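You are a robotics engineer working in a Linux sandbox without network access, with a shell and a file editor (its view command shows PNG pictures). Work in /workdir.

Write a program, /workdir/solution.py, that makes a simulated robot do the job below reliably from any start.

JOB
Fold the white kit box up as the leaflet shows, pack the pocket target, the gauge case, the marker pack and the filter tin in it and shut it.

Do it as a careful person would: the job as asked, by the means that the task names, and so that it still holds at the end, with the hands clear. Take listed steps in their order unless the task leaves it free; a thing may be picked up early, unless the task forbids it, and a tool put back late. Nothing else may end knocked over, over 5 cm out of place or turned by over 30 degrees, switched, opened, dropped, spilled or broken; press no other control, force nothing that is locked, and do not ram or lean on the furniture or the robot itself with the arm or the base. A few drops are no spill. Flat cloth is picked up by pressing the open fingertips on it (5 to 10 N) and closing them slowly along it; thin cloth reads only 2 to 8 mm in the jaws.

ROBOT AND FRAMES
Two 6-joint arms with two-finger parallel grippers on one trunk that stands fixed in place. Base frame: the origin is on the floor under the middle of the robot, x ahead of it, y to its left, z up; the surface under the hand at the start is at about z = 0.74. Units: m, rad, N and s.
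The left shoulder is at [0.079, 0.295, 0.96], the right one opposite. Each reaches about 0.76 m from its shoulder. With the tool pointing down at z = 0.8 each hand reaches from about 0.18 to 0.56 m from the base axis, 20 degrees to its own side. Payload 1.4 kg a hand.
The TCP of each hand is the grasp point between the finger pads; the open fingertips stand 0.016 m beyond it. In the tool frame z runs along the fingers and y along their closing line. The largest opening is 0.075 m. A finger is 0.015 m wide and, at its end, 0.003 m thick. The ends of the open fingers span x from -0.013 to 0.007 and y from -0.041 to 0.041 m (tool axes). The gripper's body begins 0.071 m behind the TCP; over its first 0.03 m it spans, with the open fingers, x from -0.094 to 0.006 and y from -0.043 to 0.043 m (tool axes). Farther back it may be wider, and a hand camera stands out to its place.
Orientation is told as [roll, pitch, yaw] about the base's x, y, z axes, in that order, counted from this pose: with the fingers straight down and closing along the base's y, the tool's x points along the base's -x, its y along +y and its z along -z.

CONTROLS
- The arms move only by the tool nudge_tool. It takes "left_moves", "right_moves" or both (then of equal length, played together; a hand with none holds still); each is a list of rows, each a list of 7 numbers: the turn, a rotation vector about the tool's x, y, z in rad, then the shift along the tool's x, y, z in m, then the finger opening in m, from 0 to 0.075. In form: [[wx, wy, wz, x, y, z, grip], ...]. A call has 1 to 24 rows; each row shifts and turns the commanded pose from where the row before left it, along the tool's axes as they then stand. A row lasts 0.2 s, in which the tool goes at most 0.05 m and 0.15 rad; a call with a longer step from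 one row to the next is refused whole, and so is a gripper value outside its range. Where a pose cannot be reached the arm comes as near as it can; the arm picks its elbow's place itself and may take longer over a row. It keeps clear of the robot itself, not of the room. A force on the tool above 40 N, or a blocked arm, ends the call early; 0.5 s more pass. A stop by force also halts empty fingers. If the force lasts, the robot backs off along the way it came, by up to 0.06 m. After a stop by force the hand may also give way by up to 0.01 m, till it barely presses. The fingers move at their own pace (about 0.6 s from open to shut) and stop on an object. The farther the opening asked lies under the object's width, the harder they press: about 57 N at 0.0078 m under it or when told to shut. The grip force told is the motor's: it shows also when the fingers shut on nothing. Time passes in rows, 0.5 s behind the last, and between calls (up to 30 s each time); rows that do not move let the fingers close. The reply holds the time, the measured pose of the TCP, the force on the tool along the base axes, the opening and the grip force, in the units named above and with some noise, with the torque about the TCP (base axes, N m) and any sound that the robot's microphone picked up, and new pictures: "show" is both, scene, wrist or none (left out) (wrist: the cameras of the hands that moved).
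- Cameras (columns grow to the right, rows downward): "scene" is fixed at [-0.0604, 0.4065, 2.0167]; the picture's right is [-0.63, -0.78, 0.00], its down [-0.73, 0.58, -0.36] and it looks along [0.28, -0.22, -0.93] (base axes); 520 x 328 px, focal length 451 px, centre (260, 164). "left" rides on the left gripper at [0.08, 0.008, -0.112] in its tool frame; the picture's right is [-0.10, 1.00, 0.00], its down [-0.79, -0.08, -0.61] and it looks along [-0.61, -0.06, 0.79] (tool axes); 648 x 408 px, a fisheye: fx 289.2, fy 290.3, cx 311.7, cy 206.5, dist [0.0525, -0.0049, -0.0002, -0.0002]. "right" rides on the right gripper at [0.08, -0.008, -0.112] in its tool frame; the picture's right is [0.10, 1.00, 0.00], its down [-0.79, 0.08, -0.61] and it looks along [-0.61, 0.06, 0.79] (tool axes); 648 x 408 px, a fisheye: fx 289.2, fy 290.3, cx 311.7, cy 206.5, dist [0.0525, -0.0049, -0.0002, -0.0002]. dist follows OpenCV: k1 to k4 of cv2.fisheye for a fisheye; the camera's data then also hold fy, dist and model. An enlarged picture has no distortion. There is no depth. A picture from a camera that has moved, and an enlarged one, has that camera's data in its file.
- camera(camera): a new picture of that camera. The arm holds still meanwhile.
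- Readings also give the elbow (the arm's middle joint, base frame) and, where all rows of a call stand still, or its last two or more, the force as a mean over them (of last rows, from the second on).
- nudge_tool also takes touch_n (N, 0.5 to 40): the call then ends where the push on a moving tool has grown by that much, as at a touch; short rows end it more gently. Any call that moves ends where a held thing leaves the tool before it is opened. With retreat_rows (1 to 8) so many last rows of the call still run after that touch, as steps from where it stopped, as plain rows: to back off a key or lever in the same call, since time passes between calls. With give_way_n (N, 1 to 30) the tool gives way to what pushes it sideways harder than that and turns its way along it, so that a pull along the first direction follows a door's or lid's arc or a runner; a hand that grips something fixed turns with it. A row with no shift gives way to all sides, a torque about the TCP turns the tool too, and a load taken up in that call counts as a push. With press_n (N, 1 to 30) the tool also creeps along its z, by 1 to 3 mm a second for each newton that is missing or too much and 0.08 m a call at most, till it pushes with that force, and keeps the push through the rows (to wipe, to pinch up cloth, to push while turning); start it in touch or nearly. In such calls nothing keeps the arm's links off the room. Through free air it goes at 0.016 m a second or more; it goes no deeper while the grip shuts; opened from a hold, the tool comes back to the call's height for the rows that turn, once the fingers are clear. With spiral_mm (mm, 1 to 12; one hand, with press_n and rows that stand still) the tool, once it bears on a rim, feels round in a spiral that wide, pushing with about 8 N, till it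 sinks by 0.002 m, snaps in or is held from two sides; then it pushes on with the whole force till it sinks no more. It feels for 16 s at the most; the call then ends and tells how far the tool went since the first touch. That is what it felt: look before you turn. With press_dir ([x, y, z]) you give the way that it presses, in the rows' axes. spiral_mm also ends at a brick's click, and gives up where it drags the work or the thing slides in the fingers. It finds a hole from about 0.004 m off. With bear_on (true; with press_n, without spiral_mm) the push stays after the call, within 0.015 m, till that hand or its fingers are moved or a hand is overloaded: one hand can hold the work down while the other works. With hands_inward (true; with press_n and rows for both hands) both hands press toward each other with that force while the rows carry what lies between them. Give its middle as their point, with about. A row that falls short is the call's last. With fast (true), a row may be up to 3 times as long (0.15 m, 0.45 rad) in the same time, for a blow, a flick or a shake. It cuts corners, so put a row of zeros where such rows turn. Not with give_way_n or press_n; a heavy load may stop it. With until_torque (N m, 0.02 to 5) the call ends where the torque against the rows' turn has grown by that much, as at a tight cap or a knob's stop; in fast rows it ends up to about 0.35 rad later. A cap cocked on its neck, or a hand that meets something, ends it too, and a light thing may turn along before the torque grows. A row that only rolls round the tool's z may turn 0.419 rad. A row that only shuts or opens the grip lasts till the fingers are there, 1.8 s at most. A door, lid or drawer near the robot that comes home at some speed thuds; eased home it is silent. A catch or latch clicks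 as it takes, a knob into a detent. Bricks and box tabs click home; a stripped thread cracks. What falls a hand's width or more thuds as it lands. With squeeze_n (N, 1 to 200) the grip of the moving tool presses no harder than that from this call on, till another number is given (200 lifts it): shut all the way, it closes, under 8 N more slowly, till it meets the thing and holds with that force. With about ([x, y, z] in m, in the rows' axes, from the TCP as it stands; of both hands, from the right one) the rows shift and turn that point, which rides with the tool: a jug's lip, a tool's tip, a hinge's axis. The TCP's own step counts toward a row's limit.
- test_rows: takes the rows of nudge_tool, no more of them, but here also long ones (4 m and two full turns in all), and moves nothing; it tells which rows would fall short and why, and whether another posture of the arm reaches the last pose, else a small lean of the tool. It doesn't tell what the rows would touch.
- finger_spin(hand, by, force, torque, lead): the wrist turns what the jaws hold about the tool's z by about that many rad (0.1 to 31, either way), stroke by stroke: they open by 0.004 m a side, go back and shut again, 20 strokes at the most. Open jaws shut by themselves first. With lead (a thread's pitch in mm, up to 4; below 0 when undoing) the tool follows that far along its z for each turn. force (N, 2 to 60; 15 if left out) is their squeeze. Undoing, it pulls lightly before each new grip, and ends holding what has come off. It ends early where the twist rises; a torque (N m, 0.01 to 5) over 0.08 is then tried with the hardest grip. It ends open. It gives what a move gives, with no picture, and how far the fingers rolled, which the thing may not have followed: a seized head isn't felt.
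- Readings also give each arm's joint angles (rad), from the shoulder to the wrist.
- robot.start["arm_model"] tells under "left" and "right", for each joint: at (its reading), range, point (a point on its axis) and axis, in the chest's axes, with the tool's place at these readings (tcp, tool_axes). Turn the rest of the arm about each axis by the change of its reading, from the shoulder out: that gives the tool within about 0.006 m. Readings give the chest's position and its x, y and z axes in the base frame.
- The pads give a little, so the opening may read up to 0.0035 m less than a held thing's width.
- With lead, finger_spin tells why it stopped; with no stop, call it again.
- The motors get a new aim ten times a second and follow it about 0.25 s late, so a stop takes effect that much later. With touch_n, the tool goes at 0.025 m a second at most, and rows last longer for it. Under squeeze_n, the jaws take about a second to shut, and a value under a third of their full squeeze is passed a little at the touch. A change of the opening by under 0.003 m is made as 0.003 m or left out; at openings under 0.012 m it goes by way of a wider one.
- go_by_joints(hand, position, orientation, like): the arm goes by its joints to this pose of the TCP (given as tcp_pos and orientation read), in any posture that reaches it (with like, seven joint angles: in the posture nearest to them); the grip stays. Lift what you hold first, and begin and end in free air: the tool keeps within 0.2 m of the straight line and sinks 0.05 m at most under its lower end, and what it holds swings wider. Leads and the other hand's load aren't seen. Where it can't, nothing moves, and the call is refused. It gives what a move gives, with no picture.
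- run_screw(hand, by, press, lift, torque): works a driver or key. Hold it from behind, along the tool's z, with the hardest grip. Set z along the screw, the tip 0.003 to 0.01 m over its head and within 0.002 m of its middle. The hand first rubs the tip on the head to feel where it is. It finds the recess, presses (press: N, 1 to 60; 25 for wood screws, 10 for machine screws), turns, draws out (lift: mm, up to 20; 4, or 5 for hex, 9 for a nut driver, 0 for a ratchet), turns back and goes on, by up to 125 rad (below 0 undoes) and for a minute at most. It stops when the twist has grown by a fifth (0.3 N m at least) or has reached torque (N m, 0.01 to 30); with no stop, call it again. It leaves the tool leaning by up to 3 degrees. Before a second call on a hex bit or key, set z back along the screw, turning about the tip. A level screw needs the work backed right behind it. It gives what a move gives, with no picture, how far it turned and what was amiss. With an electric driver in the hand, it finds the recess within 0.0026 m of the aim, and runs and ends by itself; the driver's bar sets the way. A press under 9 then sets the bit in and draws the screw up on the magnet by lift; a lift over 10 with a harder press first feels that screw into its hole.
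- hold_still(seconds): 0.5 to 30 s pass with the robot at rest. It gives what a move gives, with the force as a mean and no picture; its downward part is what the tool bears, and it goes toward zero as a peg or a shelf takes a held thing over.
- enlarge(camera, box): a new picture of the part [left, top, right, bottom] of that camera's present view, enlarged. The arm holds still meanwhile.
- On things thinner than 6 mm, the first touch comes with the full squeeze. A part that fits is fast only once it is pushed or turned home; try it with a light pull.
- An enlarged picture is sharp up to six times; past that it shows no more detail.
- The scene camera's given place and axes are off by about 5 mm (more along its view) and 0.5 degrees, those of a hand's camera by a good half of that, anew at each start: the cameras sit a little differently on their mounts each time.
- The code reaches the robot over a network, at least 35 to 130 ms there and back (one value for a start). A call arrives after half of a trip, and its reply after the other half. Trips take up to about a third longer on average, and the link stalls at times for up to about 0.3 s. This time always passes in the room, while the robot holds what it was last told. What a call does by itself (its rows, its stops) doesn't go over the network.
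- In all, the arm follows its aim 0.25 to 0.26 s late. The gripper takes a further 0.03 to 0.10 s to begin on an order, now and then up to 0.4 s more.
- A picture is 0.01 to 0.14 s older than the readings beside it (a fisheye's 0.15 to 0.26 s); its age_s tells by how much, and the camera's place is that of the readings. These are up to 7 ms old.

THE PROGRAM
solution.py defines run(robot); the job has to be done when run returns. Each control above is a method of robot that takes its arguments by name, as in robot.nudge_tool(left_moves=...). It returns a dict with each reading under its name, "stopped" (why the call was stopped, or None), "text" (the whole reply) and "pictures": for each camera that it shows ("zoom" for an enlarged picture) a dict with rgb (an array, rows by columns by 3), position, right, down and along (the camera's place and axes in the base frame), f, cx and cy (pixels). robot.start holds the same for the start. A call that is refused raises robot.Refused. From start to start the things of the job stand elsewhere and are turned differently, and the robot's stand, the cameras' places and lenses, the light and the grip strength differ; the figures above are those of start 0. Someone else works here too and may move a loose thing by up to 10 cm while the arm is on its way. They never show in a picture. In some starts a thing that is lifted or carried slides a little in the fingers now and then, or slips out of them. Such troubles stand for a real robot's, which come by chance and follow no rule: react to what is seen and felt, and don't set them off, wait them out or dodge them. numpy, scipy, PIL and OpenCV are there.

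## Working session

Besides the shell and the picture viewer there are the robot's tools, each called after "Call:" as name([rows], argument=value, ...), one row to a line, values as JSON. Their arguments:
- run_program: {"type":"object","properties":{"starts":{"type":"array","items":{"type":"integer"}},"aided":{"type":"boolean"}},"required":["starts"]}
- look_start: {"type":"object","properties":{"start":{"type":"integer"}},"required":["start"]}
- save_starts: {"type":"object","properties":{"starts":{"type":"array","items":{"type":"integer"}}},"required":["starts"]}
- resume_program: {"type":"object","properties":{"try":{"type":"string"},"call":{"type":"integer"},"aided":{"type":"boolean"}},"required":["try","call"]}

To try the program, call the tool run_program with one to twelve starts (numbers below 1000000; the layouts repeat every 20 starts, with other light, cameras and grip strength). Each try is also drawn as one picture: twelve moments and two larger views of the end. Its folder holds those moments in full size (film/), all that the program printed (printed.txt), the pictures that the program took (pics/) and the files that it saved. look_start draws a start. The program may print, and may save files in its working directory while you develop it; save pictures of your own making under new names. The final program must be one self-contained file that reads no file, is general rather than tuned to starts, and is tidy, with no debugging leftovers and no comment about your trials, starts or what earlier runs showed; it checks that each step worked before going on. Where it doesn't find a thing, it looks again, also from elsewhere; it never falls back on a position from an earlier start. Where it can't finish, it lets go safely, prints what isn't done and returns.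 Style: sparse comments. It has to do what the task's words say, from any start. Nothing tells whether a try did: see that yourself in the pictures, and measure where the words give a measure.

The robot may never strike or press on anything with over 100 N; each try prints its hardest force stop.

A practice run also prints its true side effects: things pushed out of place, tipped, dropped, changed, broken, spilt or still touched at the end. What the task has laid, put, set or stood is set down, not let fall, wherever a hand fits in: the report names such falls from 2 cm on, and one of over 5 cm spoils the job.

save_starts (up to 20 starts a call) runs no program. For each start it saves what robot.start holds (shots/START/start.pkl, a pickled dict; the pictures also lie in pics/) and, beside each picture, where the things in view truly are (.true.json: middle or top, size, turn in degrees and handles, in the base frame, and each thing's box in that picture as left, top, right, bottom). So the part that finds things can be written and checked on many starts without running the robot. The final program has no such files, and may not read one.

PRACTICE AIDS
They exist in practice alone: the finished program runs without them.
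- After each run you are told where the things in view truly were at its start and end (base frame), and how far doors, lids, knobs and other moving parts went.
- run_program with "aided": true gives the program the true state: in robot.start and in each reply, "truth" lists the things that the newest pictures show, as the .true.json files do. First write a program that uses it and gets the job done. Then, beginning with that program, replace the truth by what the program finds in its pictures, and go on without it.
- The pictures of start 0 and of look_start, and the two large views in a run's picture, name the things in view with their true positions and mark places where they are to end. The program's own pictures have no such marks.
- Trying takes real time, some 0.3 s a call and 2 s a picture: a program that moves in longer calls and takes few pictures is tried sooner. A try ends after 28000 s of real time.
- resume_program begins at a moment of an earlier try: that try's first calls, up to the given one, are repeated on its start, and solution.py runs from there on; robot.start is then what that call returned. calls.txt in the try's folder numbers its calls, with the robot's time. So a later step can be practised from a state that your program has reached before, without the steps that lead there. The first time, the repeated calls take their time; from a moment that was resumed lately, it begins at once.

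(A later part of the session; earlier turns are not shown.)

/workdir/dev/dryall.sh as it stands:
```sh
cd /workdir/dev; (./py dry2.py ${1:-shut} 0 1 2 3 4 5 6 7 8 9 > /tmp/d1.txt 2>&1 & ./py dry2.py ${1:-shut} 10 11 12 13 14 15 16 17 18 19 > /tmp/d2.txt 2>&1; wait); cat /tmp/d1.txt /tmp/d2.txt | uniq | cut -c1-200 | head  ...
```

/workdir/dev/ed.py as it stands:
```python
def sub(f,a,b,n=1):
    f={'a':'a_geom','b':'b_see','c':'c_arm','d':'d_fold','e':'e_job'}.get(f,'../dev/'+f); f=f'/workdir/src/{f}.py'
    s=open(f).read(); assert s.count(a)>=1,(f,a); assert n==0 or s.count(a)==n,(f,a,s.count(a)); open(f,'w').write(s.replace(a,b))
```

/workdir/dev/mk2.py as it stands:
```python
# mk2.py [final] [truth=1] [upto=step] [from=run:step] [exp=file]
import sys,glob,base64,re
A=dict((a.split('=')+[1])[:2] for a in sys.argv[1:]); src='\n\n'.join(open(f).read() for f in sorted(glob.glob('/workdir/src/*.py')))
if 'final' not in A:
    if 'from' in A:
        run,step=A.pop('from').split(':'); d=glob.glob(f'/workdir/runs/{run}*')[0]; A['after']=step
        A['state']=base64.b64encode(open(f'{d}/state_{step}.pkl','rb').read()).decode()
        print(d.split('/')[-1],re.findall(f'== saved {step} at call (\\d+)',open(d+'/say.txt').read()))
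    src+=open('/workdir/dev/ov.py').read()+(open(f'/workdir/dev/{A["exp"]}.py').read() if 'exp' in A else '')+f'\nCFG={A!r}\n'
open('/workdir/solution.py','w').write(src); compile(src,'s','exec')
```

```bash
cd /workdir/src; cat a_geom.py b_see.py
```

```text
"""Fold the white kit box, pack the four goods in it and shut it.

The hand cameras fit a hinged model of the card to its edges. Every step looks
first, acts on what it saw, and is done again until a new look shows it done.
Box coordinates are in mm from the middle of the base: X to its right side,
Y to the lid, Z up from the table. Angles are in degrees unless they are joints.
"""
import re
from contextlib import suppress
from copy import copy
from itertools import product

import cv2
import numpy as np
from scipy.ndimage import distance_transform_edt, map_coordinates
from scipy.optimize import least_squares
from scipy.spatial.transform import Rotation

MM = 0.001
TABLE = 0.74
HALF = 1.5 * MM  # half the card's thickness
UP = np.array([0.0, 0.0, 1.0])
DOWN = np.diag([-1.0, 1.0, -1.0])  # the tool's axes at orientation zero


class Fault(Exception):
    """A move was refused, stopped or fell short."""


class Unfinished(Exception):
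    """A step cannot be completed."""


# ---------------------------------------------------------------- geometry

def sin(deg):
    return np.sin(np.radians(deg))


def cos(deg):
    return np.cos(np.radians(deg))


def wrap(deg):
    return (deg + 180) % 360 - 180


def norm(v):
    return float(np.linalg.norm(v))


def unit(v):
    return np.asarray(v, float) / norm(v)


def skew(a):
    return np.array([[0, -a[2], a[1]], [a[2], 0, -a[0]], [-a[1], a[0], 0]])


def matrix(rotvec):
    return Rotation.from_rotvec(np.asarray(rotvec, float)).as_matrix()


def rotvec(R):
    return Rotation.from_matrix(R).as_rotvec()


def about(axis, deg):
    K = skew(axis)
    return np.eye(3) + sin(deg) * K + (1 - cos(deg)) * K @ K


def tool(along, camera_side):
    """Tool axes with the fingers along one direction and the camera toward another."""
    z = unit(along)
    x = unit(camera_side - z * (z @ camera_side))
    return np.array([x, np.cross(z, x), z]).T


def most(works, low, high):
    return next(filter(works, np.arange(high, low, -3.0)), low)


def inside(polygon, xy):
    a, b = polygon, np.roll(polygon, -1, 0)
    x, y = xy[:, :1], xy[:, 1:2]
    rise = np.where(b[:, 1] == a[:, 1], 1, b[:, 1] - a[:, 1])
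    crossing = a[:, 0] + (y - a[:, 1]) * (b[:, 0] - a[:, 0]) / rise
    return (((a[:, 1] > y) != (b[:, 1] > y)) & (x < crossing)).sum(1) % 2 == 1


# ---------------------------------------------------------------- the card

def blank_panels():
    """name: (parent, a point of its crease, the crease's axis, its outline on the flat blank)"""
    def both(*half):
        return list(half) + [(-x, y) for x, y in half[::-1]]

    panels = {
        'base': (None, None, None, both((91.5, -86.5), (91.5, 86.5))),
        'front': ('base', (0, -86.5), (-1, 0), both((92.5, -134.7), (92.5, -94), (91.2, -86.5))),
        'top': ('front', (0, -134.7), (-1, 0), both((88.7, -141.5), (88.7, -134.7))),
        'inner': ('top', (0, -141.5), (-1, 0), both(
            (32, -187.1), (34.5, -190.1), (65.5, -190.1), (68, -187.1), (85.7, -187.1), (88.7, -141.5))),
        'back': ('base', (0, 86.5), (1, 0), both((91.1, 86.5), (91.1, 134.7))),
        'lid': ('back', (0, 134.7), (1, 0), both((87.3, 134.7), (87.3, 297.5))),
        'flap': ('lid', (0, 297.7), (1, 0), both((81.6, 297.5), (70.3, 335.8))),
    }
    side = [(91.5, -83.2), (139, -83.2), (139, 83.2), (91.5, 83.2)]
    front_ear = [(94, -142.9), (127.2, -142.9), (137.1, -122.8), (137.1, -83.2), (94, -83.2)]
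    back_ear = [(93.8, 83.2), (137.1, 83.2), (137.1, 118.3), (127, 138.4), (93.8, 138.4)]
    wing = [(87.3, 140), (95, 141.8), (105.4, 149.6), (116.7, 164.8), (126.4, 183.8), (126.4, 274), (87.3, 290)]
    for end, s in (('R', 1), ('L', -1)):
        def mirror(outline):
            return [(s * x, y) for x, y in outline][::s]
        panels['side' + end] = ('base', (s * 91.5, 0), (0, -s), mirror(side))
        panels['fear' + end] = ('side' + end, (0, -83.2), (-1, 0), mirror(front_ear))
        panels['bear' + end] = ('side' + end, (0, 83.2), (1, 0), mirror(back_ear))
        panels['wing' + end] = ('lid', (s * 87, 0), (0, -s), mirror(wing))
    return panels


PANELS = blank_panels()
NAMES = list(PANELS)
OUTLINES = {name: np.array(panel[3]) * MM for name, panel in PANELS.items()}
SLOTS = [np.array([(a, -77.5), (b, -77.5), (b, -81.5), (a, -81.5)]) * MM for a, b in ((32, 68), (-68, -32))]


def hangs_on(panel, crease):
    return panel is not None and (panel == crease or hangs_on(PANELS[panel][0], crease))


def edge_samples(step=4 * MM):
    """Rows (panel, x, y, tangent x, tangent y, is it cut or a crease) round the panels of the flat blank."""
    rows = []
    for k, name in enumerate(NAMES):
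        for outline in [OUTLINES[name]] + (SLOTS if name == 'base' else []):
            for a, b in zip(outline, np.roll(outline, -1, 0)):
                n, t = round(norm(b - a) / step), unit(b - a)
                for f in (np.arange(n) + 0.5) / max(n, 1):
                    p = a + f * (b - a)
                    beyond = (p + 0.3 * MM * np.array([t[1], -t[0]]))[None]
                    joined = any(inside(OUTLINES[other], beyond)[0] for other in NAMES if other != name)
                    rows.append((k, *p, *t, not joined))
    return np.array(rows)


EDGES = edge_samples()
OWNER, CUT = EDGES[:, 0].astype(int), EDGES[:, 5] > 0
FACES = {name: 0.85 * EDGES[OWNER == k][::2, 1:3] + 0.15 * OUTLINES[name].mean(0) for k, name in enumerate(NAMES)}
MOVED_BY = {crease: np.array([hangs_on(name, crease) for name in NAMES]) for crease in NAMES}


class Crease:
    """A point of a crease, its axis, and how far from it a panel's edge lies."""

    def __init__(self, point, axis, up, width):
        self.point, self.axis, self.up, self.width = point, axis, up, width
        self.out = np.cross(up, axis)

    def way(self, deg):
        return self.out * cos(deg) + self.up * sin(deg)

    def edge(self, deg):
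        return self.point + self.width * self.way(deg) - HALF * self.way(deg + 90)


class Box:
    """Where the card lies on the table, and how far each crease is folded."""

    def __init__(self, pose, angles=()):
        self.pose = np.array(pose, float)
        self.angles = {**dict.fromkeys(NAMES[1:], 0.0), **dict(angles)}
        self.R = about(UP, self.pose[2])
        self.frames = {'base': (self.R, self.at(0, 0, 1.5))}
        for name in NAMES[1:]:
            parent, point, axis, _ = PANELS[name]
            R, t = self.frames[parent]
            Q, o = about([*axis, 0], self.angles[name]), np.r_[point, 0] * MM
            self.frames[name] = (R @ Q, t + R @ (o - Q @ o))

    def __getitem__(self, name):
        """A crease's angle; 'roll' is the wall top and the inner wall together."""
        return self.angles['top'] + self.angles['inner'] if name == 'roll' else self.angles[name]

    def bent(self, roll=None, **angles):
        if roll is not None:
            top = np.interp(roll, (0, 15, 50, 115, 180), (0, 4, 5, 39, 81))
            angles.update(top=top, inner=roll - top)
        return Box(self.pose, {**self.angles, **angles})

    def moved(self, pose):
        return Box(pose, self.angles)

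    def at(self, X, Y, Z=0.0):
        return np.r_[self.pose[:2], TABLE] + self.way(X, Y, Z) * MM

    def way(self, X, Y, Z=0.0):
        return self.R @ np.array([X, Y, Z], float)

    def local(self, p):
        return (p - self.at(0, 0)) @ self.R / MM

    def on(self, name, X, Y, Z=0.0):
        """Where a point of the flat blank has gone with its panel, and that panel's axes."""
        R, t = self.frames[name]
        return t + R @ np.array([X, Y, Z]) * MM, R

    def crease(self, name, edge):
        parent, point, axis, _ = ('front', (0, -139), (-1, 0), None) if name == 'roll' else PANELS[name]
        point, axis, edge = np.r_[point, 0.0], np.r_[axis, 0.0], np.r_[edge, 0.0]
        foot = point + axis * ((edge - point) @ axis)
        p, R = self.on(parent, *foot)
        return Crease(p, R @ axis, R @ UP, norm(edge - foot) * MM)

    def rim(self):
        """Points of the panels' edges, with their tangents, outward directions and panel normals."""
        R, t = (np.array(v)[OWNER] for v in zip(*self.frames.values()))
        points = t + np.einsum('nij,nj->ni', R[:, :, :2], EDGES[:, 1:3])
        tangents = np.einsum('nij,nj->ni', R[:, :, :2], EDGES[:, 3:5])
        return points, tangents, np.cross(tangents, R[:, :, 2]), R[:, :, 2]

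    def shadow(self, eye, panels, cell, n):
        """What these panels hide of the table from the eye, on a grid round the base's middle."""
        shape = np.zeros((2 * n + 1,) * 2, 'u1')
        for name in panels:
            R, t = self.frames[name]
            rays = t + OUTLINES[name] @ R[:, :2].T - eye
            corners = eye + rays * (eye[2] - TABLE) / np.maximum(-rays[:, 2:], 0.02) - self.at(0, 0)
            cv2.fillPoly(shape, [np.round((corners[:, 1::-1] / cell + n) * 16).astype('i4')], 1, shift=4)
        return shape > 0

    def cuts(self, eye, points, owner=None, reach=np.inf):
        """Whether the card crosses the rays through these points, within `reach` times their length."""
        hit = np.zeros(len(points), bool)
        for k, (name, (R, t)) in enumerate(self.frames.items()):
            e, Q = (eye - t) @ R, (points - t) @ R
            drop = e[2] - Q[:, 2]
            s = e[2] / np.where(np.abs(drop) < 1e-9, 1e-9, drop)
            xy = e[:2] + s[:, None] * (Q[:, :2] - e[:2])
            outline = OUTLINES[name]
            near = (s > 0) & (s < reach) & ~hit & (xy > outline.min(0)).all(1) & (xy < outline.max(0)).all(1)
            if owner is not None:
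                near &= owner != k
            if near.any():
                hit[near] = inside(outline, xy[near])
        return hit
# ---------------------------------------------------------------- seeing

CELL = 0.005
CHECKER = 6.8
WOBBLE = (0.001, 0.003)  # how far a calibrated hand camera may be off, in m and rad
RANGES = {'side': range(0, 125, 3), 'fear': range(-60, 140, 4), 'bear': range(-60, 140, 4), 'wing': range(0, 125, 3),
          'flap': range(0, 125, 4), 'front': range(0, 91, 6), 'roll': range(0, 181, 9),
          'back': range(0, 91, 5), 'lid': range(0, 100, 5)}
GROUND = np.stack(np.meshgrid(np.arange(0.1, 0.85, CELL), np.arange(-0.55, 0.8, CELL), [TABLE], indexing='ij'), -1)[:, :, 0]


def camera_pose(picture):
    axes = np.array([picture['right'], picture['down'], picture['along']]).T
    return np.array(picture['position'], float), Rotation.from_matrix(axes).as_matrix()


def widen(mask, n):
    return cv2.dilate(mask.astype('u1'), np.ones((n, n))) > 0


def narrow(mask, n):
    return ~widen(~mask, n)


class View:
    """A picture and its camera's pose, sorted into mat, card and the dark hand."""

    def __init__(self, picture, eye, axes):
        self.lens, self.eye, self.axes = {k: v for k, v in picture.items() if k != 'rgb'}, eye, axes
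        self.rgb = cv2.GaussianBlur(picture['rgb'].astype('f4'), (0, 0), 0.8) + 2
        red, green, blue = self.rgb.transpose(2, 0, 1)
        self.red, self.white = red, np.percentile(red, 95)
        tint, cool = np.log(green / red), np.log(blue / green)
        teal = (tint > 0.18) & (np.abs(cool + 0.06) < 0.3) & (green > 0.25 * self.white)
        # Colours count from the mat's, which takes the camera's cast out.
        self.tint = tint - (np.median(tint[teal]) if teal.any() else 0.33)
        self.cool = cool - (np.median(cool[teal]) if teal.any() else -0.06)
        self.mat = (np.abs(self.tint) < 0.17) & (np.abs(self.cool) < 0.15) & (green > 0.2 * self.white)
        self.dark = widen(narrow((green < 0.36 * self.white) & ~self.mat, 11), 15)

    def colour(self, name):
        """From -1 to 1, how much each pixel looks like a good's colour, or like the target's black."""
        tint, cool = self.tint, self.cool
        if name == 'pocket target':
            neutral = (np.abs(tint + 0.36) < 0.25) & (np.abs(cool + 0.05) < 0.3)
            mean = cv2.GaussianBlur(self.red, (0, 0), 8)
            return np.clip(5 * (1 - self.red / mean), -1, 1) * widen(narrow(neutral, 3), 5) * (mean > 0.2 * self.white)
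        mask = {'gauge case': cool > 0.35, 'marker pack': (cool < -0.7) & (tint < -0.3),
                'filter tin': (cool < -0.28) & (tint > 0)}[name]
        filled = np.zeros(mask.shape, 'f4')
        for contour in cv2.findContours(narrow(mask, 2).astype('u1'), cv2.RETR_EXTERNAL, cv2.CHAIN_APPROX_SIMPLE)[0]:
            cv2.fillConvexPoly(filled, cv2.convexHull(contour), 1)
        return 2 * np.maximum(filled, mask & widen(filled, 5)) - 1

    def pixels(self, points):
        x, y, z = np.moveaxis((points - self.eye) @ self.axes, -1, 0)
        lens = self.lens
        if lens.get('model') != 'fisheye':
            z = np.maximum(z, 1e-3)
            return np.stack([lens['cx'] - 0.5 + lens['f'] * x / z, lens['cy'] - 0.5 + lens['f'] * y / z], -1)
        r = np.hypot(x, y) + 1e-12
        t = np.minimum(np.arctan2(r, z), 1.7)
        scale = t * np.polyval([*lens['dist'][::-1], 1], t * t) / r
        return np.stack([lens['cx'] + lens['f'] * x * scale, lens['cy'] + lens['fy'] * y * scale], -1)

    def within(self, uv):
        height, width = self.red.shape
        return (uv > 3).all(-1) & (uv < [width - 4, height - 4]).all(-1)

    @staticmethod
    def sample(image, uv):
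        if image.dtype == bool:
            return map_coordinates(image.view('u1'), [uv[..., 1], uv[..., 0]], order=0) > 0
        return map_coordinates(image, [uv[..., 1], uv[..., 0]], order=1, mode='nearest')

    def shows(self, mask, points):
        uv = self.pixels(points)
        return self.sample(mask, uv) & self.within(uv)

    def edges(self, box, panels, span):
        """For each edge point of these panels that should show: the point, its panel, its pixel's shift per
        shift of the point, and how strongly an edge shows at each half pixel across it (1 is clear)."""
        k = np.flatnonzero(np.isin(NAMES, panels)[OWNER])
        points, tangents, outward, normals = (part[k] for part in box.rim())
        sight = (self.eye - points) / np.linalg.norm(self.eye - points, axis=1)[:, None]
        facing = (sight * normals).sum(1)
        # A raised edge shows by its brown cut face, any other only where there is no more card behind it.
        brown = CUT[k] & ((sight * outward).sum(1) > 0.35) & (points[:, 2] > TABLE + 0.006)
        points = points + normals * (HALF * np.sign(facing) * ~brown)[:, None] + outward * (MM * ~CUT[k])[:, None]
        uv = self.pixels(points)
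        shown = self.within(uv) & ~self.sample(self.dark, uv) & ~box.cuts(self.eye, points, OWNER[k], 0.99)
        shown &= brown | (np.where(CUT[k], np.abs(facing), -facing) > 0.15) & ~box.cuts(self.eye, points + outward * 3 * MM, OWNER[k])
        points, tangents, outward, uv, brown = (part[shown] for part in (points, tangents, outward, uv, brown))
        slope = np.stack([self.pixels(points + d * 1e-5) - uv for d in np.eye(3)], -1) / 1e-5
        across = np.einsum('nij,nj->ni', slope, tangents)[:, ::-1] * [1, -1]
        across /= np.linalg.norm(across, axis=1)[:, None] + 1e-12
        across *= np.where((np.einsum('nij,nj->ni', slope, outward) * across).sum(1) < 0, -1, 1)[:, None]
        s = np.arange(-span - 3, span + 3.01, 0.5) - 0.37 * ~brown[:, None]
        line = uv[:, None] + s[..., None] * across[:, None]
        red, cool = self.sample(self.red, line), self.sample(self.cool, line)
        drop = (red[:, 4:-8] - red[:, 8:-4]) / (0.1 * self.white)
        ridge = (np.minimum(cool[:, :-12], cool[:, 12:]) - cool[:, 6:-6]) / 0.04
        strength = np.where(brown[:, None], ridge, drop) * ~self.sample(self.dark, line[:, 6:-6])
        return points, OWNER[k][shown], np.einsum('ni,nij->nj', across, slope), strength


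def peaks(strength, span):
    """Where along each row the edge lies, in pixels, and whether it is clear."""
    s = np.linspace(-span, span, strength.shape[1])
    i, j = np.arange(len(strength)), np.argmax(strength * np.exp(-0.5 * (s / span) ** 2), 1).clip(1, len(s) - 2)
    a, b, c = strength[i, j - 1], strength[i, j], strength[i, j + 1]
    return s[j] + 0.25 * np.clip((a - c) / np.minimum(a - 2 * b + c, -1e-6), -1, 1), (b > 1) & (a > 0) & (c > 0)


class Fit:
    """The card's pose, the named creases and the cameras' poses, drawn onto the edges in the views."""

    def __init__(self, views, box, spans, shift, creases, wobble, panels=NAMES):
        spread = np.r_[shift, shift, shift / 0.1, np.radians(list(creases.values())), np.tile(np.repeat(wobble, 3), len(views))]
        prior, x, first = np.diag(spread ** -2.0), np.zeros(len(spread)), 3 + len(creases)
        for span in spans:
            J, offset, clear, owner = self.misses(views, box, creases, span, panels)
            dx, scale = np.zeros(len(x)), max(span / 5, 0.6)
            for _ in range(5):
                w = clear / (1 + ((offset - J @ dx) / scale) ** 2) ** (1 if span > 5 else 2) / scale ** 2 / 3
                A = J.T @ (J * w[:, None]) + prior
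                dx = np.linalg.solve(A, J.T @ (w * offset) - prior @ x)
            x += dx
            box = Box(box.pose + [*dx[:2], np.degrees(dx[2])],
                      {**box.angles, **{n: box[n] + np.degrees(d) for n, d in zip(creases, dx[3:])}})
            for view, d in zip(views, dx[first:].reshape(-1, 6)):
                view.eye, view.axes = view.eye + d[:3], matrix(d[3:]) @ view.axes
        self.box, self.covariance = box, np.linalg.inv(A)
        self.hit, self.owner = clear & (np.abs(offset - J @ dx) < 1.2), owner
        self.share = self.hit.sum() / max(len(self.hit), 120)

    @staticmethod
    def misses(views, box, creases, span, panels):
        parts = []
        for i, view in enumerate(views):
            points, owner, g, strength = view.edges(box, panels, span)
            J = np.zeros((len(points), 3 + len(creases) + 6 * len(views)))
            J[:, :2], J[:, 2] = g[:, :2], np.cross(points - box.at(0, 0), g)[:, 2]
            for j, name in enumerate(creases, 3):
                c = box.crease(name, (0, 0))
                J[:, j] = np.cross(points - c.point, g) @ c.axis * MOVED_BY[name][owner]
            j = 3 + len(creases) + 6 * i
            J[:, j:j + 6] = -np.c_[g, np.cross(points - view.eye, g)]
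            parts.append((J, *peaks(strength, span), owner))
        return [np.concatenate(part) for part in zip(*parts)]


def locate(views, box, loose, reach, swing):
    """The box shifted and turned to where its firm panels best match the white patch on the mat."""
    mats = [view.shows(view.mat, GROUND).astype('f4') for view in views]
    near, best = np.linalg.norm(GROUND - box.at(0, 0), axis=-1) < reach, (-np.inf, None)
    for turn in range(-swing, swing + 1, 3):
        turned, score = box.moved(box.pose + [0, 0, turn]), 0
        swept = [turned] + [turned.bent(**dict.fromkeys(loose, deg)) for deg in (0, 50, 100) if loose]
        for view, mat in zip(views, mats):
            shape = turned.shadow(view.eye, firm(loose), CELL, 76)
            ring = widen(shape, 9) & ~np.any([other.shadow(view.eye, NAMES, CELL, 76) for other in swept], 0)
            score = score + cv2.filter2D(mat, -1, ring.astype('f4') - shape, borderType=cv2.BORDER_CONSTANT)
        i = np.unravel_index(np.where(near, score, -np.inf).argmax(), score.shape)
        if score[i] > best[0]:
            best = score[i], box.moved([*GROUND[i][:2], turned.pose[2]])
    return best[1]


def support(views, box, panels, span):
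    """How much the views speak for these panels lying as the box has them."""
    score = 0.0
    faces = np.concatenate([t + FACES[name] @ R[:, :2].T for name, (R, t) in box.frames.items() if name in panels])
    for view in views:
        offset, clear = peaks(view.edges(box, panels, span)[3], span)
        score += (clear * np.exp(-2 * (offset / span) ** 2) - 0.35).sum() - view.shows(view.mat, faces).sum()
    return score


def scan(views, box, creases, panels):
    """The box with these creases, one or two, at the angles that the views speak for most."""
    ranges = [RANGES[name.rstrip('LR')] for name in creases]
    boxes = (box.bent(**dict(zip(creases, angles))) for angles in product(*ranges))
    possible = (box for box in boxes if box['front'] < 70 or box['roll'] > 150)  # only its tabs hold the front wall up
    return max(possible, key=lambda box: support(views, box, panels, 3 * len(creases)), default=box)


def measure(views, box, groups, reach, turn):
    """Fit the box to the views, knowing nothing of the creases in these groups."""
    views, groups = list(map(copy, views)), [group.split() for group in groups]
    loose = [name.replace('roll', 'top') for group in groups for name in group]
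    box = Fit(views, locate(views, box, loose, reach, turn), (14, 8, 4), 0.01, {}, WOBBLE, firm(loose)).box
    creases = {name: 2 for name in NAMES[1:] if abs(box[name]) > 3}
    for group in groups:
        known = firm(loose)
        for name in group:
            creases[name.replace('roll', 'inner')] = 8
            loose.remove(name.replace('roll', 'top'))
        box = scan(views, box, group, [name for name in firm(loose) if name not in known])
    creases.pop('top', None)
    return Fit(views, box, (6, 4, 3, 2), 0.003, creases, WOBBLE)


def firm(loose):
    return [name for name in NAMES if not any(hangs_on(name, crease) for crease in loose)]


# name: (length, width and height, its place in the box); a lane stays free for a finger to hold the base down
GOODS = {'pocket target': ((58, 44, 16), (-41, -28)), 'gauge case': ((62, 42, 20), (-38, 37)),
         'marker pack': ((44, 44, 18), (44, 37)), 'filter tin': ((45, 45, 19), (49, -30))}


class Good:
    """One of the goods, lying flat with the middle of its underside at `foot`."""

    def __init__(self, name, foot, yaw):
        self.name, self.foot, self.yaw, self.R = name, foot, yaw, about(UP, yaw)
        self.size = np.array(GOODS[name][0]) * MM
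        ring = np.c_[cos(np.arange(0, 360, 5)), sin(np.arange(0, 360, 5)), np.zeros(72)]
        if name != 'filter tin':
            ring /= np.abs(ring).max(1)[:, None]
        self.outline = foot + (ring * self.size / 2) @ self.R.T

    def gap(self, points):
        distance = np.linalg.norm(points[:, None, :2] - self.outline[:, :2], axis=-1).min(1)
        return np.where(inside(self.outline[:, :2], points), -distance, distance).min()

    def stencil(self, eye, n):
        """How it should look from the eye on a 1 mm grid at the height of its top: 1 on its colour, -1 beside it."""
        top = self.foot + UP * self.size[2]
        if self.name == 'pocket target':
            xy = (np.mgrid[-n:n + 1, -n:n + 1].T.swapaxes(0, 1) @ self.R[:2, :2]) / CHECKER
            black = (np.abs(xy) < (3.5, 2.5)).all(-1) & (np.round(xy).sum(-1) % 2 == 0)
            return (2 * black - 1) * (np.abs(xy) < (4, 3)).all(-1)
        seen = eye + (self.outline - eye) * (eye[2] - top[2]) / (eye[2] - self.foot[2])
        cells = (np.r_[self.outline, seen] - top)[:, 1::-1] / MM + n
        shape = cv2.fillConvexPoly(np.zeros((2 * n + 1,) * 2, 'u1'), cv2.convexHull((cells * 16).astype('i4')), 1, shift=4) > 0
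        return 2 * shape - widen(shape, 13).astype(int)


def find_good(view, name):
    """The good where its stencil best matches its colour, or None."""
    colour, n, best, plane = view.colour(name), 52, (0.5, None), GROUND + UP * 0.02
    if name == 'pocket target':
        mask = widen(colour > 0.8, 5) & widen(colour < -0.8, 5) & ~view.dark
        hidden = view.dark
    else:
        mask = colour > 0
        hidden = view.dark & ~widen(mask, 5)
    cover = cv2.blur((view.shows(mask, plane) & (np.linalg.norm(plane - view.eye, axis=-1) < 0.45)).astype('f4'), (9, 9))
    for _ in range(3):
        i = np.unravel_index(cover.argmax(), cover.shape)
        if cover[i] < 0.2 or best[1]:
            break
        cover[np.linalg.norm(GROUND - GROUND[i], axis=-1) < 0.05] = 0
        for floor in (0.003, 0.021):
            height = GOODS[name][0][2] * MM
            middle = view.eye + (plane[i] - view.eye) * (view.eye[2] - TABLE - floor - height) / (view.eye[2] - plane[i][2])
            grid = middle + np.mgrid[-70:71, -70:71, 0:1][..., 0].transpose(1, 2, 0) * MM
            image = view.sample(colour, view.pixels(grid)) * view.shows(~hidden, grid)
            for yaw in range(0, 1 if name == 'filter tin' else 180, 3):
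                stencil = Good(name, middle - UP * height, yaw).stencil(view.eye, n)
                match = cv2.matchTemplate(image.astype('f4'), stencil.astype('f4'), cv2.TM_CCORR) / np.abs(stencil).sum()
                j = np.unravel_index(match.argmax(), match.shape)
                if match[j] - 2 * floor > best[0]:
                    best = match[j] - 2 * floor, Good(name, grid[j[0] + n, j[1] + n] - UP * height, yaw)
    return best
```

```bash
cd /workdir/dev; python3 - <<'E'
from ed import sub
sub('e',"""for x in np.arange(0.375, 0.44, 0.01)
                             for dy in np.arange(0, 0.13, 0.01)), key=cost))""","""for x in np.arange(0.365, 0.44, 0.01)
                             for dy in np.arange(0, 0.075, 0.01)), key=cost))""")
E
bash dryall.sh; python3 mk2.py strict=10; cat ov.py
```

```text
0 ok 524 144; 1 ok 508 141; 2 ok 523 144; 3 ok 523 144; 4 ok 508 138; 5 ok 523 144; 6 ok 523 144; 7 ok 523 144; 8 ok 523 144; 9 ok 508 138; 10 ok 523 144; 11 ok 508 138; 12 ok 508 138; 13 ok 508 138; 


# ======== development overlay
import pickle,sys,base64,traceback,time,zlib
LOG=[]
SHORT={'right side':'sideR','left side':'sideL','right front ear':'fearR','left front ear':'fearL','right back ear':'bearR','left back ear':'bearL','front wall':'front','wall top':'top','inner wall':'inner','back wall':'back','lid':'lid','lid flap':'flap','right lid wing':'wingR','left lid wing':'wingL'}
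GOODN=('pocket target','gauge case','marker pack','filter tin')
def say(*a): LOG.append(dict(tag='say',t=' '.join(str(np.round(x,1)) if isinstance(x,(np.ndarray,float)) else str(x) for x in a)))
def I(v): return '['+' '.join(f'{x:.0f}' for x in v)+']'
def felt(a):
    p,R,P,A=a.chain.forward(a.q); lag=a.friction(a.q)
    return np.linalg.lstsq(np.cross(A,p+R@TIP-P)/(STIFFNESS*lag)[:,None],(a.asked-a.q)/lag-a.lead,rcond=None)[0]
class Spy:
    def __init__(s,robot): s._r=robot; s.start=robot.start; s.Refused=robot.Refused; s.n=0
    def __getattr__(s,name):
        def f(**k):
            r=getattr(s._r,name)(**k); s.n+=1
            return r
        return f
def where():
    f=sys._getframe(2); out=[]
    while f:
        if f.f_code.co_name not in ('call','play','line','repeat','run','<module>','look','estimate','<lambda>','views','main') and 'solution' in f.f_code.co_filename: out.append(f.f_code.co_name)
        f=f.f_back
    return '.'.join(out[:2][::-1])
class Dev(Job):
    T=None
    def note_truth(s,r):
        if s.T is None: s.T=dict(ang={},goods={},box=None,boff=np.zeros(3),tilt=0)
        T=s.T; ch=[]
        for t in r.get('truth',[]):
            k=SHORT.get(t['name'][14:])
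            if k and 'now' in t:
                if abs(t['now']-T.setdefault('shown',{}).get(k,0))>1.5: T['shown'][k]=t['now']; ch.append(f'{k}={t["now"]:.0f}')
                T['ang'][k]=t['now']
            elif t['name']=='white kit box':
                b=np.r_[t['centre'][:2],t['yaw']]
                if T['box'] is None or norm((b-T.get('sb',b))[:2])>.0015 or abs(wrap(b[2]-T.get('sb',b)[2]))>1.5 or abs(t.get('tilt',0)-T['tilt'])>1: ch.append(f'BOX{I(b*[1e3,1e3,1])}'+(f't{t["tilt"]}' if t.get('tilt') else '')); T['sb']=b
                T['box']=b; T['tilt']=t.get('tilt',0)
            elif t['name'] in GOODN:
                g=np.r_[t['centre'],t.get('yaw',0),t.get('tilt',0)]; o=T['goods'].get(t['name'])
                if o is not None and norm((g-o)[:3])>.002: ch.append(t['name'][:5]+I(g*[1e3,1e3,1e3,1,1]))
                T['goods'][t['name']]=g
        return ' '.join(ch)
    def call(s,control,**k):
        try: r=Job.call(s,control,**k)
        except Fault as e: say('REFUSED',control,e); raise
        s.pend=(where(),[a for a in s.arms if a.name+'_moves' in k],s.note_truth(r),control)
        if control!='nudge_tool': s.trace()
        return r
    def trace(s):
        if not getattr(s,'pend',None): return
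        w,arms,ch,control=s.pend; s.pend=None; r=s.reply; b=s.box or Box([0,0,0]); t=f'  {s.robot.n} {w}'
        for a in arms:
            (p,R),(q,Q)=a.tip(),a.aim(); t+=f' {a.name[0].upper()}{I(b.local(p))} e{I((p-q)@b.R/MM)} F{I(felt(a)@b.R)} w{I(np.degrees(rotvec(R@Q.T)@b.R))} o{a.opening/MM:.1f}/{a.squeeze:.0f}'
        bad=r['stopped'] or next((x for x in r['text'].split('\n') if 'out of reach' in x),'')
        say(t,ch,r.get('heard') or '',('!! '+bad[:150]) if bad else '')
    def play(s,*a,**k):
        try: Job.play(s,*a,**k)
        finally: s.trace()
    def recover(s,fault):
        say('FAULT',s.robot.n,where(),str(fault)[:200],[f.name for f in traceback.extract_tb(fault.__traceback__)][1:5]); Job.recover(s,fault)
        s.nf=getattr(s,'nf',0)+1
        if s.nf==int(CFG.get('strict',99)): raise Unfinished('strict')
    def repeat(s,what,times,*a): return Job.repeat(s,what,min(times,int(CFG.get('times',99))),*a)
    def view(s,arm,*a,**k):
        v=Job.view(s,arm,*a,**k); c=s.reply['pictures'][arm.name]
        v.id=len(LOG); LOG.append(dict(tag='view',n=s.robot.n,where=where(),arm=arm.name,pic={**c,'rgb':cv2.imencode('.jpg',c['rgb'],[cv2.IMWRITE_JPEG_QUALITY,95])[1]},eye=v.eye,axes=v.axes,tip=arm.tip(),opening=arm.opening,T=pickle.loads(pickle.dumps(s.T))))
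        return v
    def true_box(s): return Box(s.T['box']+s.T['boff'],s.T['ang'])
    def estimate(s,views,*a,**k):
        e=dict(tag='look',n=s.robot.n,where=where(),ids=[v.id for v in views],args=a,kw=k,prior=(s.box.pose,s.box.angles),T=pickle.loads(pickle.dumps(s.T))); LOG.append(e)
        aided=s.T['box'] is not None
        if CFG.get('truth'): b=s.true_box(); msg=''
        else:
            t0=time.time(); b=Job.estimate(s,views,*a,**k); msg=f'{time.time()-t0:.1f}s'
            if b is None: say('look',s.robot.n,e['where'],'NOT FOUND'); return b
            if aided:
                t=s.true_box(); d=b.pose-t.pose; d[2]=wrap(d[2])
                msg+=f' ERR {I(d*[1e3,1e3,1])} '+' '.join(f'{n}{b[n]-t[n]:+.0f}' for n in NAMES[1:] if abs(b[n]-t[n])>3)
        e['got']=(b.pose,b.angles)
        say('look',s.robot.n,e['where'],I(b.pose*[1e3,1e3,1]),' '.join(f'{n}={b[n]:.0f}' for n in NAMES[1:] if abs(b[n]-s.box[n])>2.5),msg)
        return b
    def spy(s,view,name):
        if CFG.get('truth'):
            for k,g in s.T['goods'].items(): s.goods[k]=Good(k,np.r_[g[:2]+s.T['boff'][:2],g[2]-GOODS[k][0][2]/2e3],g[3]+90)
            return s.goods.get(name)
        g=Job.spy(s,view,name); msg=''
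        if g and name in s.T['goods']:
            t=s.T['goods'][name]; msg=f'ERR {I((g.foot+UP*g.size[2]/2-t[:3]-np.r_[s.T["boff"][:2],0])*1e3)} {(g.yaw-t[3]+45)%90-45:.0f}'
        if name: say('spy',s.robot.n,name[:6],(I(g.foot*1e3),g.yaw) if g else None,msg)
        return g
    def map_table(s,views):
        Job.map_table(s,views)
        if s.T['box'] is not None: s.T['boff']=s.box.pose-s.T['box']; s.T['boff'][2]=wrap(s.T['boff'][2])
        LOG.append(dict(tag='map',room=s.room,box=s.box.pose)); say('edge',s.table_edge*1e3,'boff',s.T['boff']*[1e3,1e3,1])
    def save(s,name):
        d={k:v for k,v in s.__dict__.items() if k not in('robot','reply','arms','left','right','box','pend')}
        d['goods']={k:(g.foot,g.yaw) for k,g in s.goods.items()}; d['box']=(s.box.pose,s.box.angles); d['n']=s.robot.n
        d['arms']=[({k:v for k,v in a.__dict__.items() if k!='chain'},a.chain.__dict__) for a in s.arms]
        open(f'state_{name}.pkl','wb').write(zlib.compress(pickle.dumps(d))); say('== saved',name,'at call',s.robot.n,f't={s.reply["time_s"]:.0f}')
def restore(blob,spy):
    d=pickle.loads(zlib.decompress(blob)); s=Dev.__new__(Dev); s.robot=spy; s.reply=spy.start; spy.n=d.pop('n'); arms=[]
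    for ad,cd in d.pop('arms'):
        a=Arm.__new__(Arm); a.__dict__.update(ad); a.chain=Chain.__new__(Chain); a.chain.__dict__.update(cd); arms.append(a)
    s.__dict__.update(d); s.box=Box(*s.box); s.taken_from=None; s.looked=None; s.too_flat=12; s.setbacks=0; s.nf=0; s.goods={k:Good(k,*g) for k,g in d.get('goods',{}).items()}; s.arms=tuple(arms); s.left,s.right=arms
    return s
def run(robot):
    np.set_printoptions(suppress=True); spy=Spy(robot); names=[f.__name__ for f in Job.STEPS]
    if CFG.get('state'): s=restore(base64.b64decode(CFG['state']),spy)
    else: s=Dev(spy); s.note_truth(robot.start)
    try:
        if 'main' in globals() and CFG.get('state'): main(s)
        else:
            for n in names[names.index(CFG['after'])+1 if CFG.get('after') else 0:names.index(CFG.get('upto','shut'))+1]:
                getattr(s,n)(); s.save(n)
            if 'main' in globals(): main(s)
        say('END ok',' '.join(f'{k}={v:.0f}' for k,v in s.T['ang'].items()))
    except (Fault,Unfinished) as e:
        say('END FAILED',s.robot.n,repr(e)[:200],[f.name for f in traceback.extract_tb(e.__traceback__)][1:6])
        Job.recover(s,e); print('Not done:',e)
    except Exception: say('END CRASH',traceback.format_exc()[-700:])
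    pickle.dump(LOG,open('log.pkl','wb')); open('say.txt','w').write('\n'.join(e['t'] for e in LOG if e['tag']=='say')+'\n')
```

```bash
cd /workdir/dev; cat /tmp/d1.txt /tmp/d2.txt | fold -w 200; sed -i 's/| uniq | cut -c1-200/| uniq | fold -w 220/' dryall.sh
```

```text
0 ok 524 144; 1 ok 508 141; 2 ok 523 144; 3 ok 523 144; 4 ok 508 138; 5 ok 523 144; 6 ok 523 144; 7 ok 523 144; 8 ok 523 144; 9 ok 508 138; 10 ok 523 144; 11 ok 508 138; 12 ok 508 138; 13 ok 508 138; 
14 ok 508 138; 15 ok 523 144; 16 ok 523 144; 17 ok 523 144; 18 ok 524 144; 19 ok 523 144; 
```

Call:
run_program(starts=[72,78,85,90,80,86,99,82,81,87,88,83], aided=true)

```text
start 72: the program ran to its end; ended at 1235 s after 495 calls; force stops 2, the hardest at 40 N; side effects: none; picture: runs/106_start72/film.png
truly, at the start (base frame, m): white kit box middle [0.35, 0.171, 0.741], turned 173.0 degrees; pocket target middle [0.293, -0.234, 0.752], turned -90.0 degrees; white kit box inside top [0.35, 0.169, 0.743], turned 173.0 degrees; gauge case middle [0.293, -0.31, 0.754], turned -90.0 degrees; marker pack middle [0.397, -0.234, 0.753], turned -90.0 degrees; filter tin middle [0.397, -0.31, 0.753], turned -90.0 degrees; white kit box right back ear middle [0.222, 0.075, 0.741], turned to 0.0 degrees (shut 90.0, open 0.0); white kit box back wall middle [0.337, 0.061, 0.741], turned to -0.0 degrees (shut 90.0, open 0.0); kit goods tray middle [0.345, -0.272, 0.746], turned -90.0 degrees; white kit box right lid wing middle [0.219, -0.035, 0.741], turned to 0.0 degrees (shut 90.0, open 0.0); white kit box lid middle [0.325, -0.044, 0.741], turned to 0.0 degrees (shut 90.0, open 0.0); white kit box right side middle [0.235, 0.184, 0.741], turned to 0.0 degrees (shut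 90.0, open 0.0); white kit box lid flap middle [0.313, -0.144, 0.741], turned to 0.0 degrees (shut 90.0, open 0.0); white kit box left back ear middle [0.452, 0.048, 0.741], turned to 0.0 degrees (shut 90.0, open 0.0); white kit box left lid wing middle [0.429, -0.06, 0.741], turned to 0.0 degrees (shut 90.0, open 0.0); white kit box left side middle [0.465, 0.157, 0.741], turned to 0.0 degrees (shut 90.0, open 0.0)
truly, at the end (base frame, m): white kit box middle [0.382, 0.078, 0.741], turned -1.0 degrees; pocket target middle [0.344, 0.048, 0.751], turned -92.0 degrees; white kit box inside top [0.382, 0.079, 0.743], turned -1.0 degrees; kit goods tray middle [0.345, -0.272, 0.746], turned -90.0 degrees; white kit box wall top middle [0.381, -0.006, 0.79], turned to 86.5 degrees (shut 90.0, open 0.0); white kit box front wall middle [0.381, -0.009, 0.766], turned to 89.4 degrees (shut 90.0, open 0.0); white kit box inner wall middle [0.381, -0.002, 0.766], turned to 92.6 degrees (shut 90.0, open 0.0); white kit box lid flap middle [0.381, 0.003, 0.763], turned to 84.9 degrees (shut 90.0, open 0.0); white kit box left side middle [0.29, 0.079, 0.766], turned to 89.6 degrees (shut 90.0, open 0.0); white kit box left lid wing middle [0.296, 0.083, 0.767], turned to 91.2 degrees (shut 90.0, open 0.0); white kit box lid middle [0.382, 0.085, 0.786], turned to 94.8 degrees (shut 90.0, open 0.0); white kit box right side middle [0.474, 0.077, 0.766], turned to 89.7 degrees (shut 90.0, open 0.0); white kit box right lid wing middle [0.468, 0.081, 0.767], turned to 93.7 degrees (shut 90.0, open 0.0); white kit box left back ear middle [0.318, 0.162, 0.766], turned to 89.6 degrees (shut 90.0, open 0.0); white kit box back wall middle [0.383, 0.165, 0.766], turned to 87.6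 degrees (shut 90.0, open 0.0)
truly, parts that move: white kit box right back ear turns from 90 (shut) to 0 (open) degrees: 0 at the start, -27.8 to 155 on the way, 89.5 at the end; white kit box back wall turns from 90 (shut) to 0 (open) degrees: -0 at the start, -0.7 to 90.5 on the way, 87.6 at the end; white kit box right lid wing turns from 90 (shut) to 0 (open) degrees: 0 at the start, 0 to 169.3 on the way, 93.7 at the end; white kit box lid turns from 90 (shut) to 0 (open) degrees: 0 at the start, -0.5 to 94.8 on the way, 94.8 at the end; white kit box right side turns from 90 (shut) to 0 (open) degrees: 0 at the start, 0 to 148.1 on the way, 89.7 at the end; white kit box lid flap turns from 90 (shut) to 0 (open) degrees: 0 at the start, -0.1 to 128.4 on the way, 84.9 at the end; white kit box left back ear turns from 90 (shut) to 0 (open) degrees: 0 at the start, -37.1 to 154 on the way, 89.6 at the end; white kit box left lid wing turns from 90 (shut) to 0 (open) degrees: 0 at the start, 0 to 165.6 on the way, 91.2 at the end

start 78: the program ran to its end; ended at 1105 s after 439 calls; force stops 0; side effects: none; picture: runs/106_start78/film.png
truly, at the start (base frame, m): white kit box middle [0.349, 0.226, 0.741], turned 177.0 degrees; pocket target middle [0.293, -0.184, 0.752], turned -90.0 degrees; white kit box inside top [0.349, 0.225, 0.743], turned 177.0 degrees; gauge case middle [0.293, -0.26, 0.754], turned -90.0 degrees; marker pack middle [0.397, -0.184, 0.753], turned -90.0 degrees; filter tin middle [0.397, -0.26, 0.753], turned -90.0 degrees; kit goods tray middle [0.345, -0.222, 0.746], turned -90.0 degrees; white kit box lid flap middle [0.332, -0.091, 0.741], turned to 0.0 degrees (shut 90.0, open 0.0); white kit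 box right lid wing middle [0.232, 0.013, 0.741], turned to 0.0 degrees (shut 90.0, open 0.0); white kit box right back ear middle [0.228, 0.122, 0.741], turned to 0.0 degrees (shut 90.0, open 0.0); white kit box lid middle [0.338, 0.01, 0.741], turned to 0.0 degrees (shut 90.0, open 0.0); white kit box back wall middle [0.343, 0.116, 0.741], turned to -0.0 degrees (shut 90.0, open 0.0); white kit box right side middle [0.233, 0.232, 0.741], turned to 0.0 degrees (shut 90.0, open 0.0); white kit box left lid wing middle [0.443, 0.002, 0.741], turned to 0.0 degrees (shut 90.0, open 0.0); white kit box left back ear middle [0.458, 0.11, 0.741], turned to 0.0 degrees (shut 90.0, open 0.0); white kit box left side middle [0.464, 0.22, 0.741], turned to 0.0 degrees (shut 90.0, open 0.0)
truly, at the end (base frame, m): white kit box middle [0.381, 0.06, 0.741], turned -1.0 degrees; pocket target middle [0.339, 0.031, 0.751], turned -92.0 degrees; white kit box inside top [0.381, 0.062, 0.743], turned -1.0 degrees; gauge case middle [0.346, 0.095, 0.753], turned -91.0 degrees; marker pack middle [0.428, 0.095, 0.752], turned -91.0 degrees; kit goods tray middle [0.345, -0.222, 0.746], turned -90.0 degrees; white kit box wall top middle [0.38, -0.023, 0.79], turned to 86.3 degrees (shut 90.0, open 0.0); white kit box front wall middle [0.379, -0.026, 0.766], turned to 89.4 degrees (shut 90.0, open 0.0); white kit box inner wall middle [0.38, -0.019, 0.766], turned to 92.8 degrees (shut 90.0, open 0.0); white kit box lid flap middle [0.38, -0.015, 0.764], turned to 85.2 degrees (shut 90.0, open 0.0); white kit box left side middle [0.29, 0.062, 0.766], turned to 90.6 degrees (shut 90.0, open 0.0); white kit box left lid wing middle [0.296, 0.067, 0.768], turned to 94.6 degrees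 (shut 90.0, open 0.0); white kit box lid middle [0.382, 0.067, 0.787], turned to 94.5 degrees (shut 90.0, open 0.0); white kit box right lid wing middle [0.466, 0.063, 0.768], turned to 96.3 degrees (shut 90.0, open 0.0); white kit box right side middle [0.473, 0.058, 0.766], turned to 90.0 degrees (shut 90.0, open 0.0); white kit box left back ear middle [0.319, 0.145, 0.765], turned to 89.5 degrees (shut 90.0, open 0.0)
truly, parts that move: white kit box lid flap turns from 90 (shut) to 0 (open) degrees: 0 at the start, -0.1 to 128.2 on the way, 85.2 at the end; white kit box right lid wing turns from 90 (shut) to 0 (open) degrees: 0 at the start, 0 to 172 on the way, 96.3 at the end; white kit box right back ear turns from 90 (shut) to 0 (open) degrees: 0 at the start, -27.8 to 154.6 on the way, 89.6 at the end; white kit box lid turns from 90 (shut) to 0 (open) degrees: 0 at the start, -0.4 to 94.8 on the way, 94.5 at the end; white kit box back wall turns from 90 (shut) to 0 (open) degrees: -0 at the start, -0.9 to 88 on the way, 38.3 at the end; white kit box right side turns from 90 (shut) to 0 (open) degrees: 0 at the start, 0 to 148.1 on the way, 90 at the end; white kit box left lid wing turns from 90 (shut) to 0 (open) degrees: 0 at the start, 0 to 168.5 on the way, 94.6 at the end; white kit box left back ear turns from 90 (shut) to 0 (open) degrees: 0 at the start, -78.1 to 155.1 on the way, 89.5 at the end

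start 85: the program ran to its end; ended at 1120 s after 457 calls; force stops 0; side effects: none; picture: runs/106_start85/film.png
truly, at the start (base frame, m): white kit box middle [0.514, 0.272, 0.741], turned 165.0 degrees; pocket target middle [0.393, -0.134, 0.752], turned -90.0 degrees; white kit box inside top [0.513, 0.27, 0.743], turned 165.0 degrees; gauge case middle [0.393, -0.21, 0.754], turned -90.0 degrees; marker pack middle [0.497, -0.134, 0.753], turned -90.0 degrees; filter tin middle [0.497, -0.21, 0.753], turned -90.0 degrees; white kit box right lid wing middle [0.354, 0.088, 0.741], turned to 0.0 degrees (shut 90.0, open 0.0); white kit box right back ear middle [0.373, 0.196, 0.741], turned to 0.0 degrees (shut 90.0, open 0.0); white kit box lid middle [0.457, 0.063, 0.741], turned to 0.0 degrees (shut 90.0, open 0.0); white kit box back wall middle [0.484, 0.165, 0.741], turned to -0.0 degrees (shut 90.0, open 0.0); white kit box lid flap middle [0.43, -0.034, 0.741], turned to 0.0 degrees (shut 90.0, open 0.0); white kit box right side middle [0.402, 0.302, 0.741], turned to 0.0 degrees (shut 90.0, open 0.0); white kit box left lid wing middle [0.558, 0.033, 0.741], turned to 0.0 degrees (shut 90.0, open 0.0); white kit box left back ear middle [0.596, 0.136, 0.741], turned to 0.0 degrees (shut 90.0, open 0.0); kit goods tray middle [0.445, -0.172, 0.746], turned -90.0 degrees; white kit box right front ear middle [0.431, 0.411, 0.741], turned to -0.0 degrees (shut 90.0, open 0.0)
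truly, at the end (base frame, m): white kit box middle [0.385, 0.07, 0.741], turned 1.0 degrees; pocket target middle [0.343, 0.037, 0.751], turned -89.0 degrees; white kit box inside top [0.385, 0.071, 0.743], turned 1.0 degrees; kit goods tray middle [0.445, -0.172, 0.746], turned -90.0 degrees; white kit box wall top middle [0.387, -0.014, 0.79], turned to 86.2 degrees (shut 90.0, open 0.0); white kit box front wall middle [0.387, -0.017, 0.766], turned to 89.4 degrees (shut 90.0, open 0.0); white kit box inner wall middle [0.386, -0.01, 0.766], turned to 92.9 degrees (shut 90.0, open 0.0); white kit box lid flap middle [0.386, -0.005, 0.763], turned to 85.0 degrees (shut 90.0, open 0.0); white kit box left side middle [0.293, 0.068, 0.766], turned to 89.6 degrees (shut 90.0, open 0.0); white kit box left lid wing middle [0.299, 0.073, 0.767], turned to 92.8 degrees (shut 90.0, open 0.0); white kit box lid middle [0.385, 0.077, 0.786], turned to 94.7 degrees (shut 90.0, open 0.0); white kit box right lid wing middle [0.469, 0.076, 0.768], turned to 97.9 degrees (shut 90.0, open 0.0); white kit box right side middle [0.476, 0.072, 0.766], turned to 90.2 degrees (shut 90.0, open 0.0); white kit box left back ear middle [0.318, 0.152, 0.766], turned to 89.7 degrees (shut 90.0, open 0.0)
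truly, parts that move: white kit box right lid wing turns from 90 (shut) to 0 (open) degrees: 0 at the start, 0 to 172 on the way, 97.9 at the end; white kit box right back ear turns from 90 (shut) to 0 (open) degrees: 0 at the start, -48.6 to 154.9 on the way, 89.6 at the end; white kit box lid turns from 90 (shut) to 0 (open) degrees: 0 at the start, -0.5 to 94.8 on the way, 94.7 at the end; white kit box back wall turns from 90 (shut) to 0 (open) degrees: -0 at the start, -1.2 to 89.9 on the way, 40.1 at the end; white kit box lid flap turns from 90 (shut) to 0 (open) degrees: 0 at the start, -0.1 to 128.2 on the way, 85 at the end; white kit box right side turns from 90 (shut) to 0 (open) degrees: 0 at the start, 0 to 154.8 on the way, 90.2 at the end; white kit box left lid wing turns from 90 (shut) to 0 (open) degrees: 0 at the start, 0 to 165.5 on the way, 92.8 at the end; white kit box left back ear turns from 90 (shut) to 0 (open) degrees: 0 at the start, -24.6 to 153.5 on the way, 89.7 at the end

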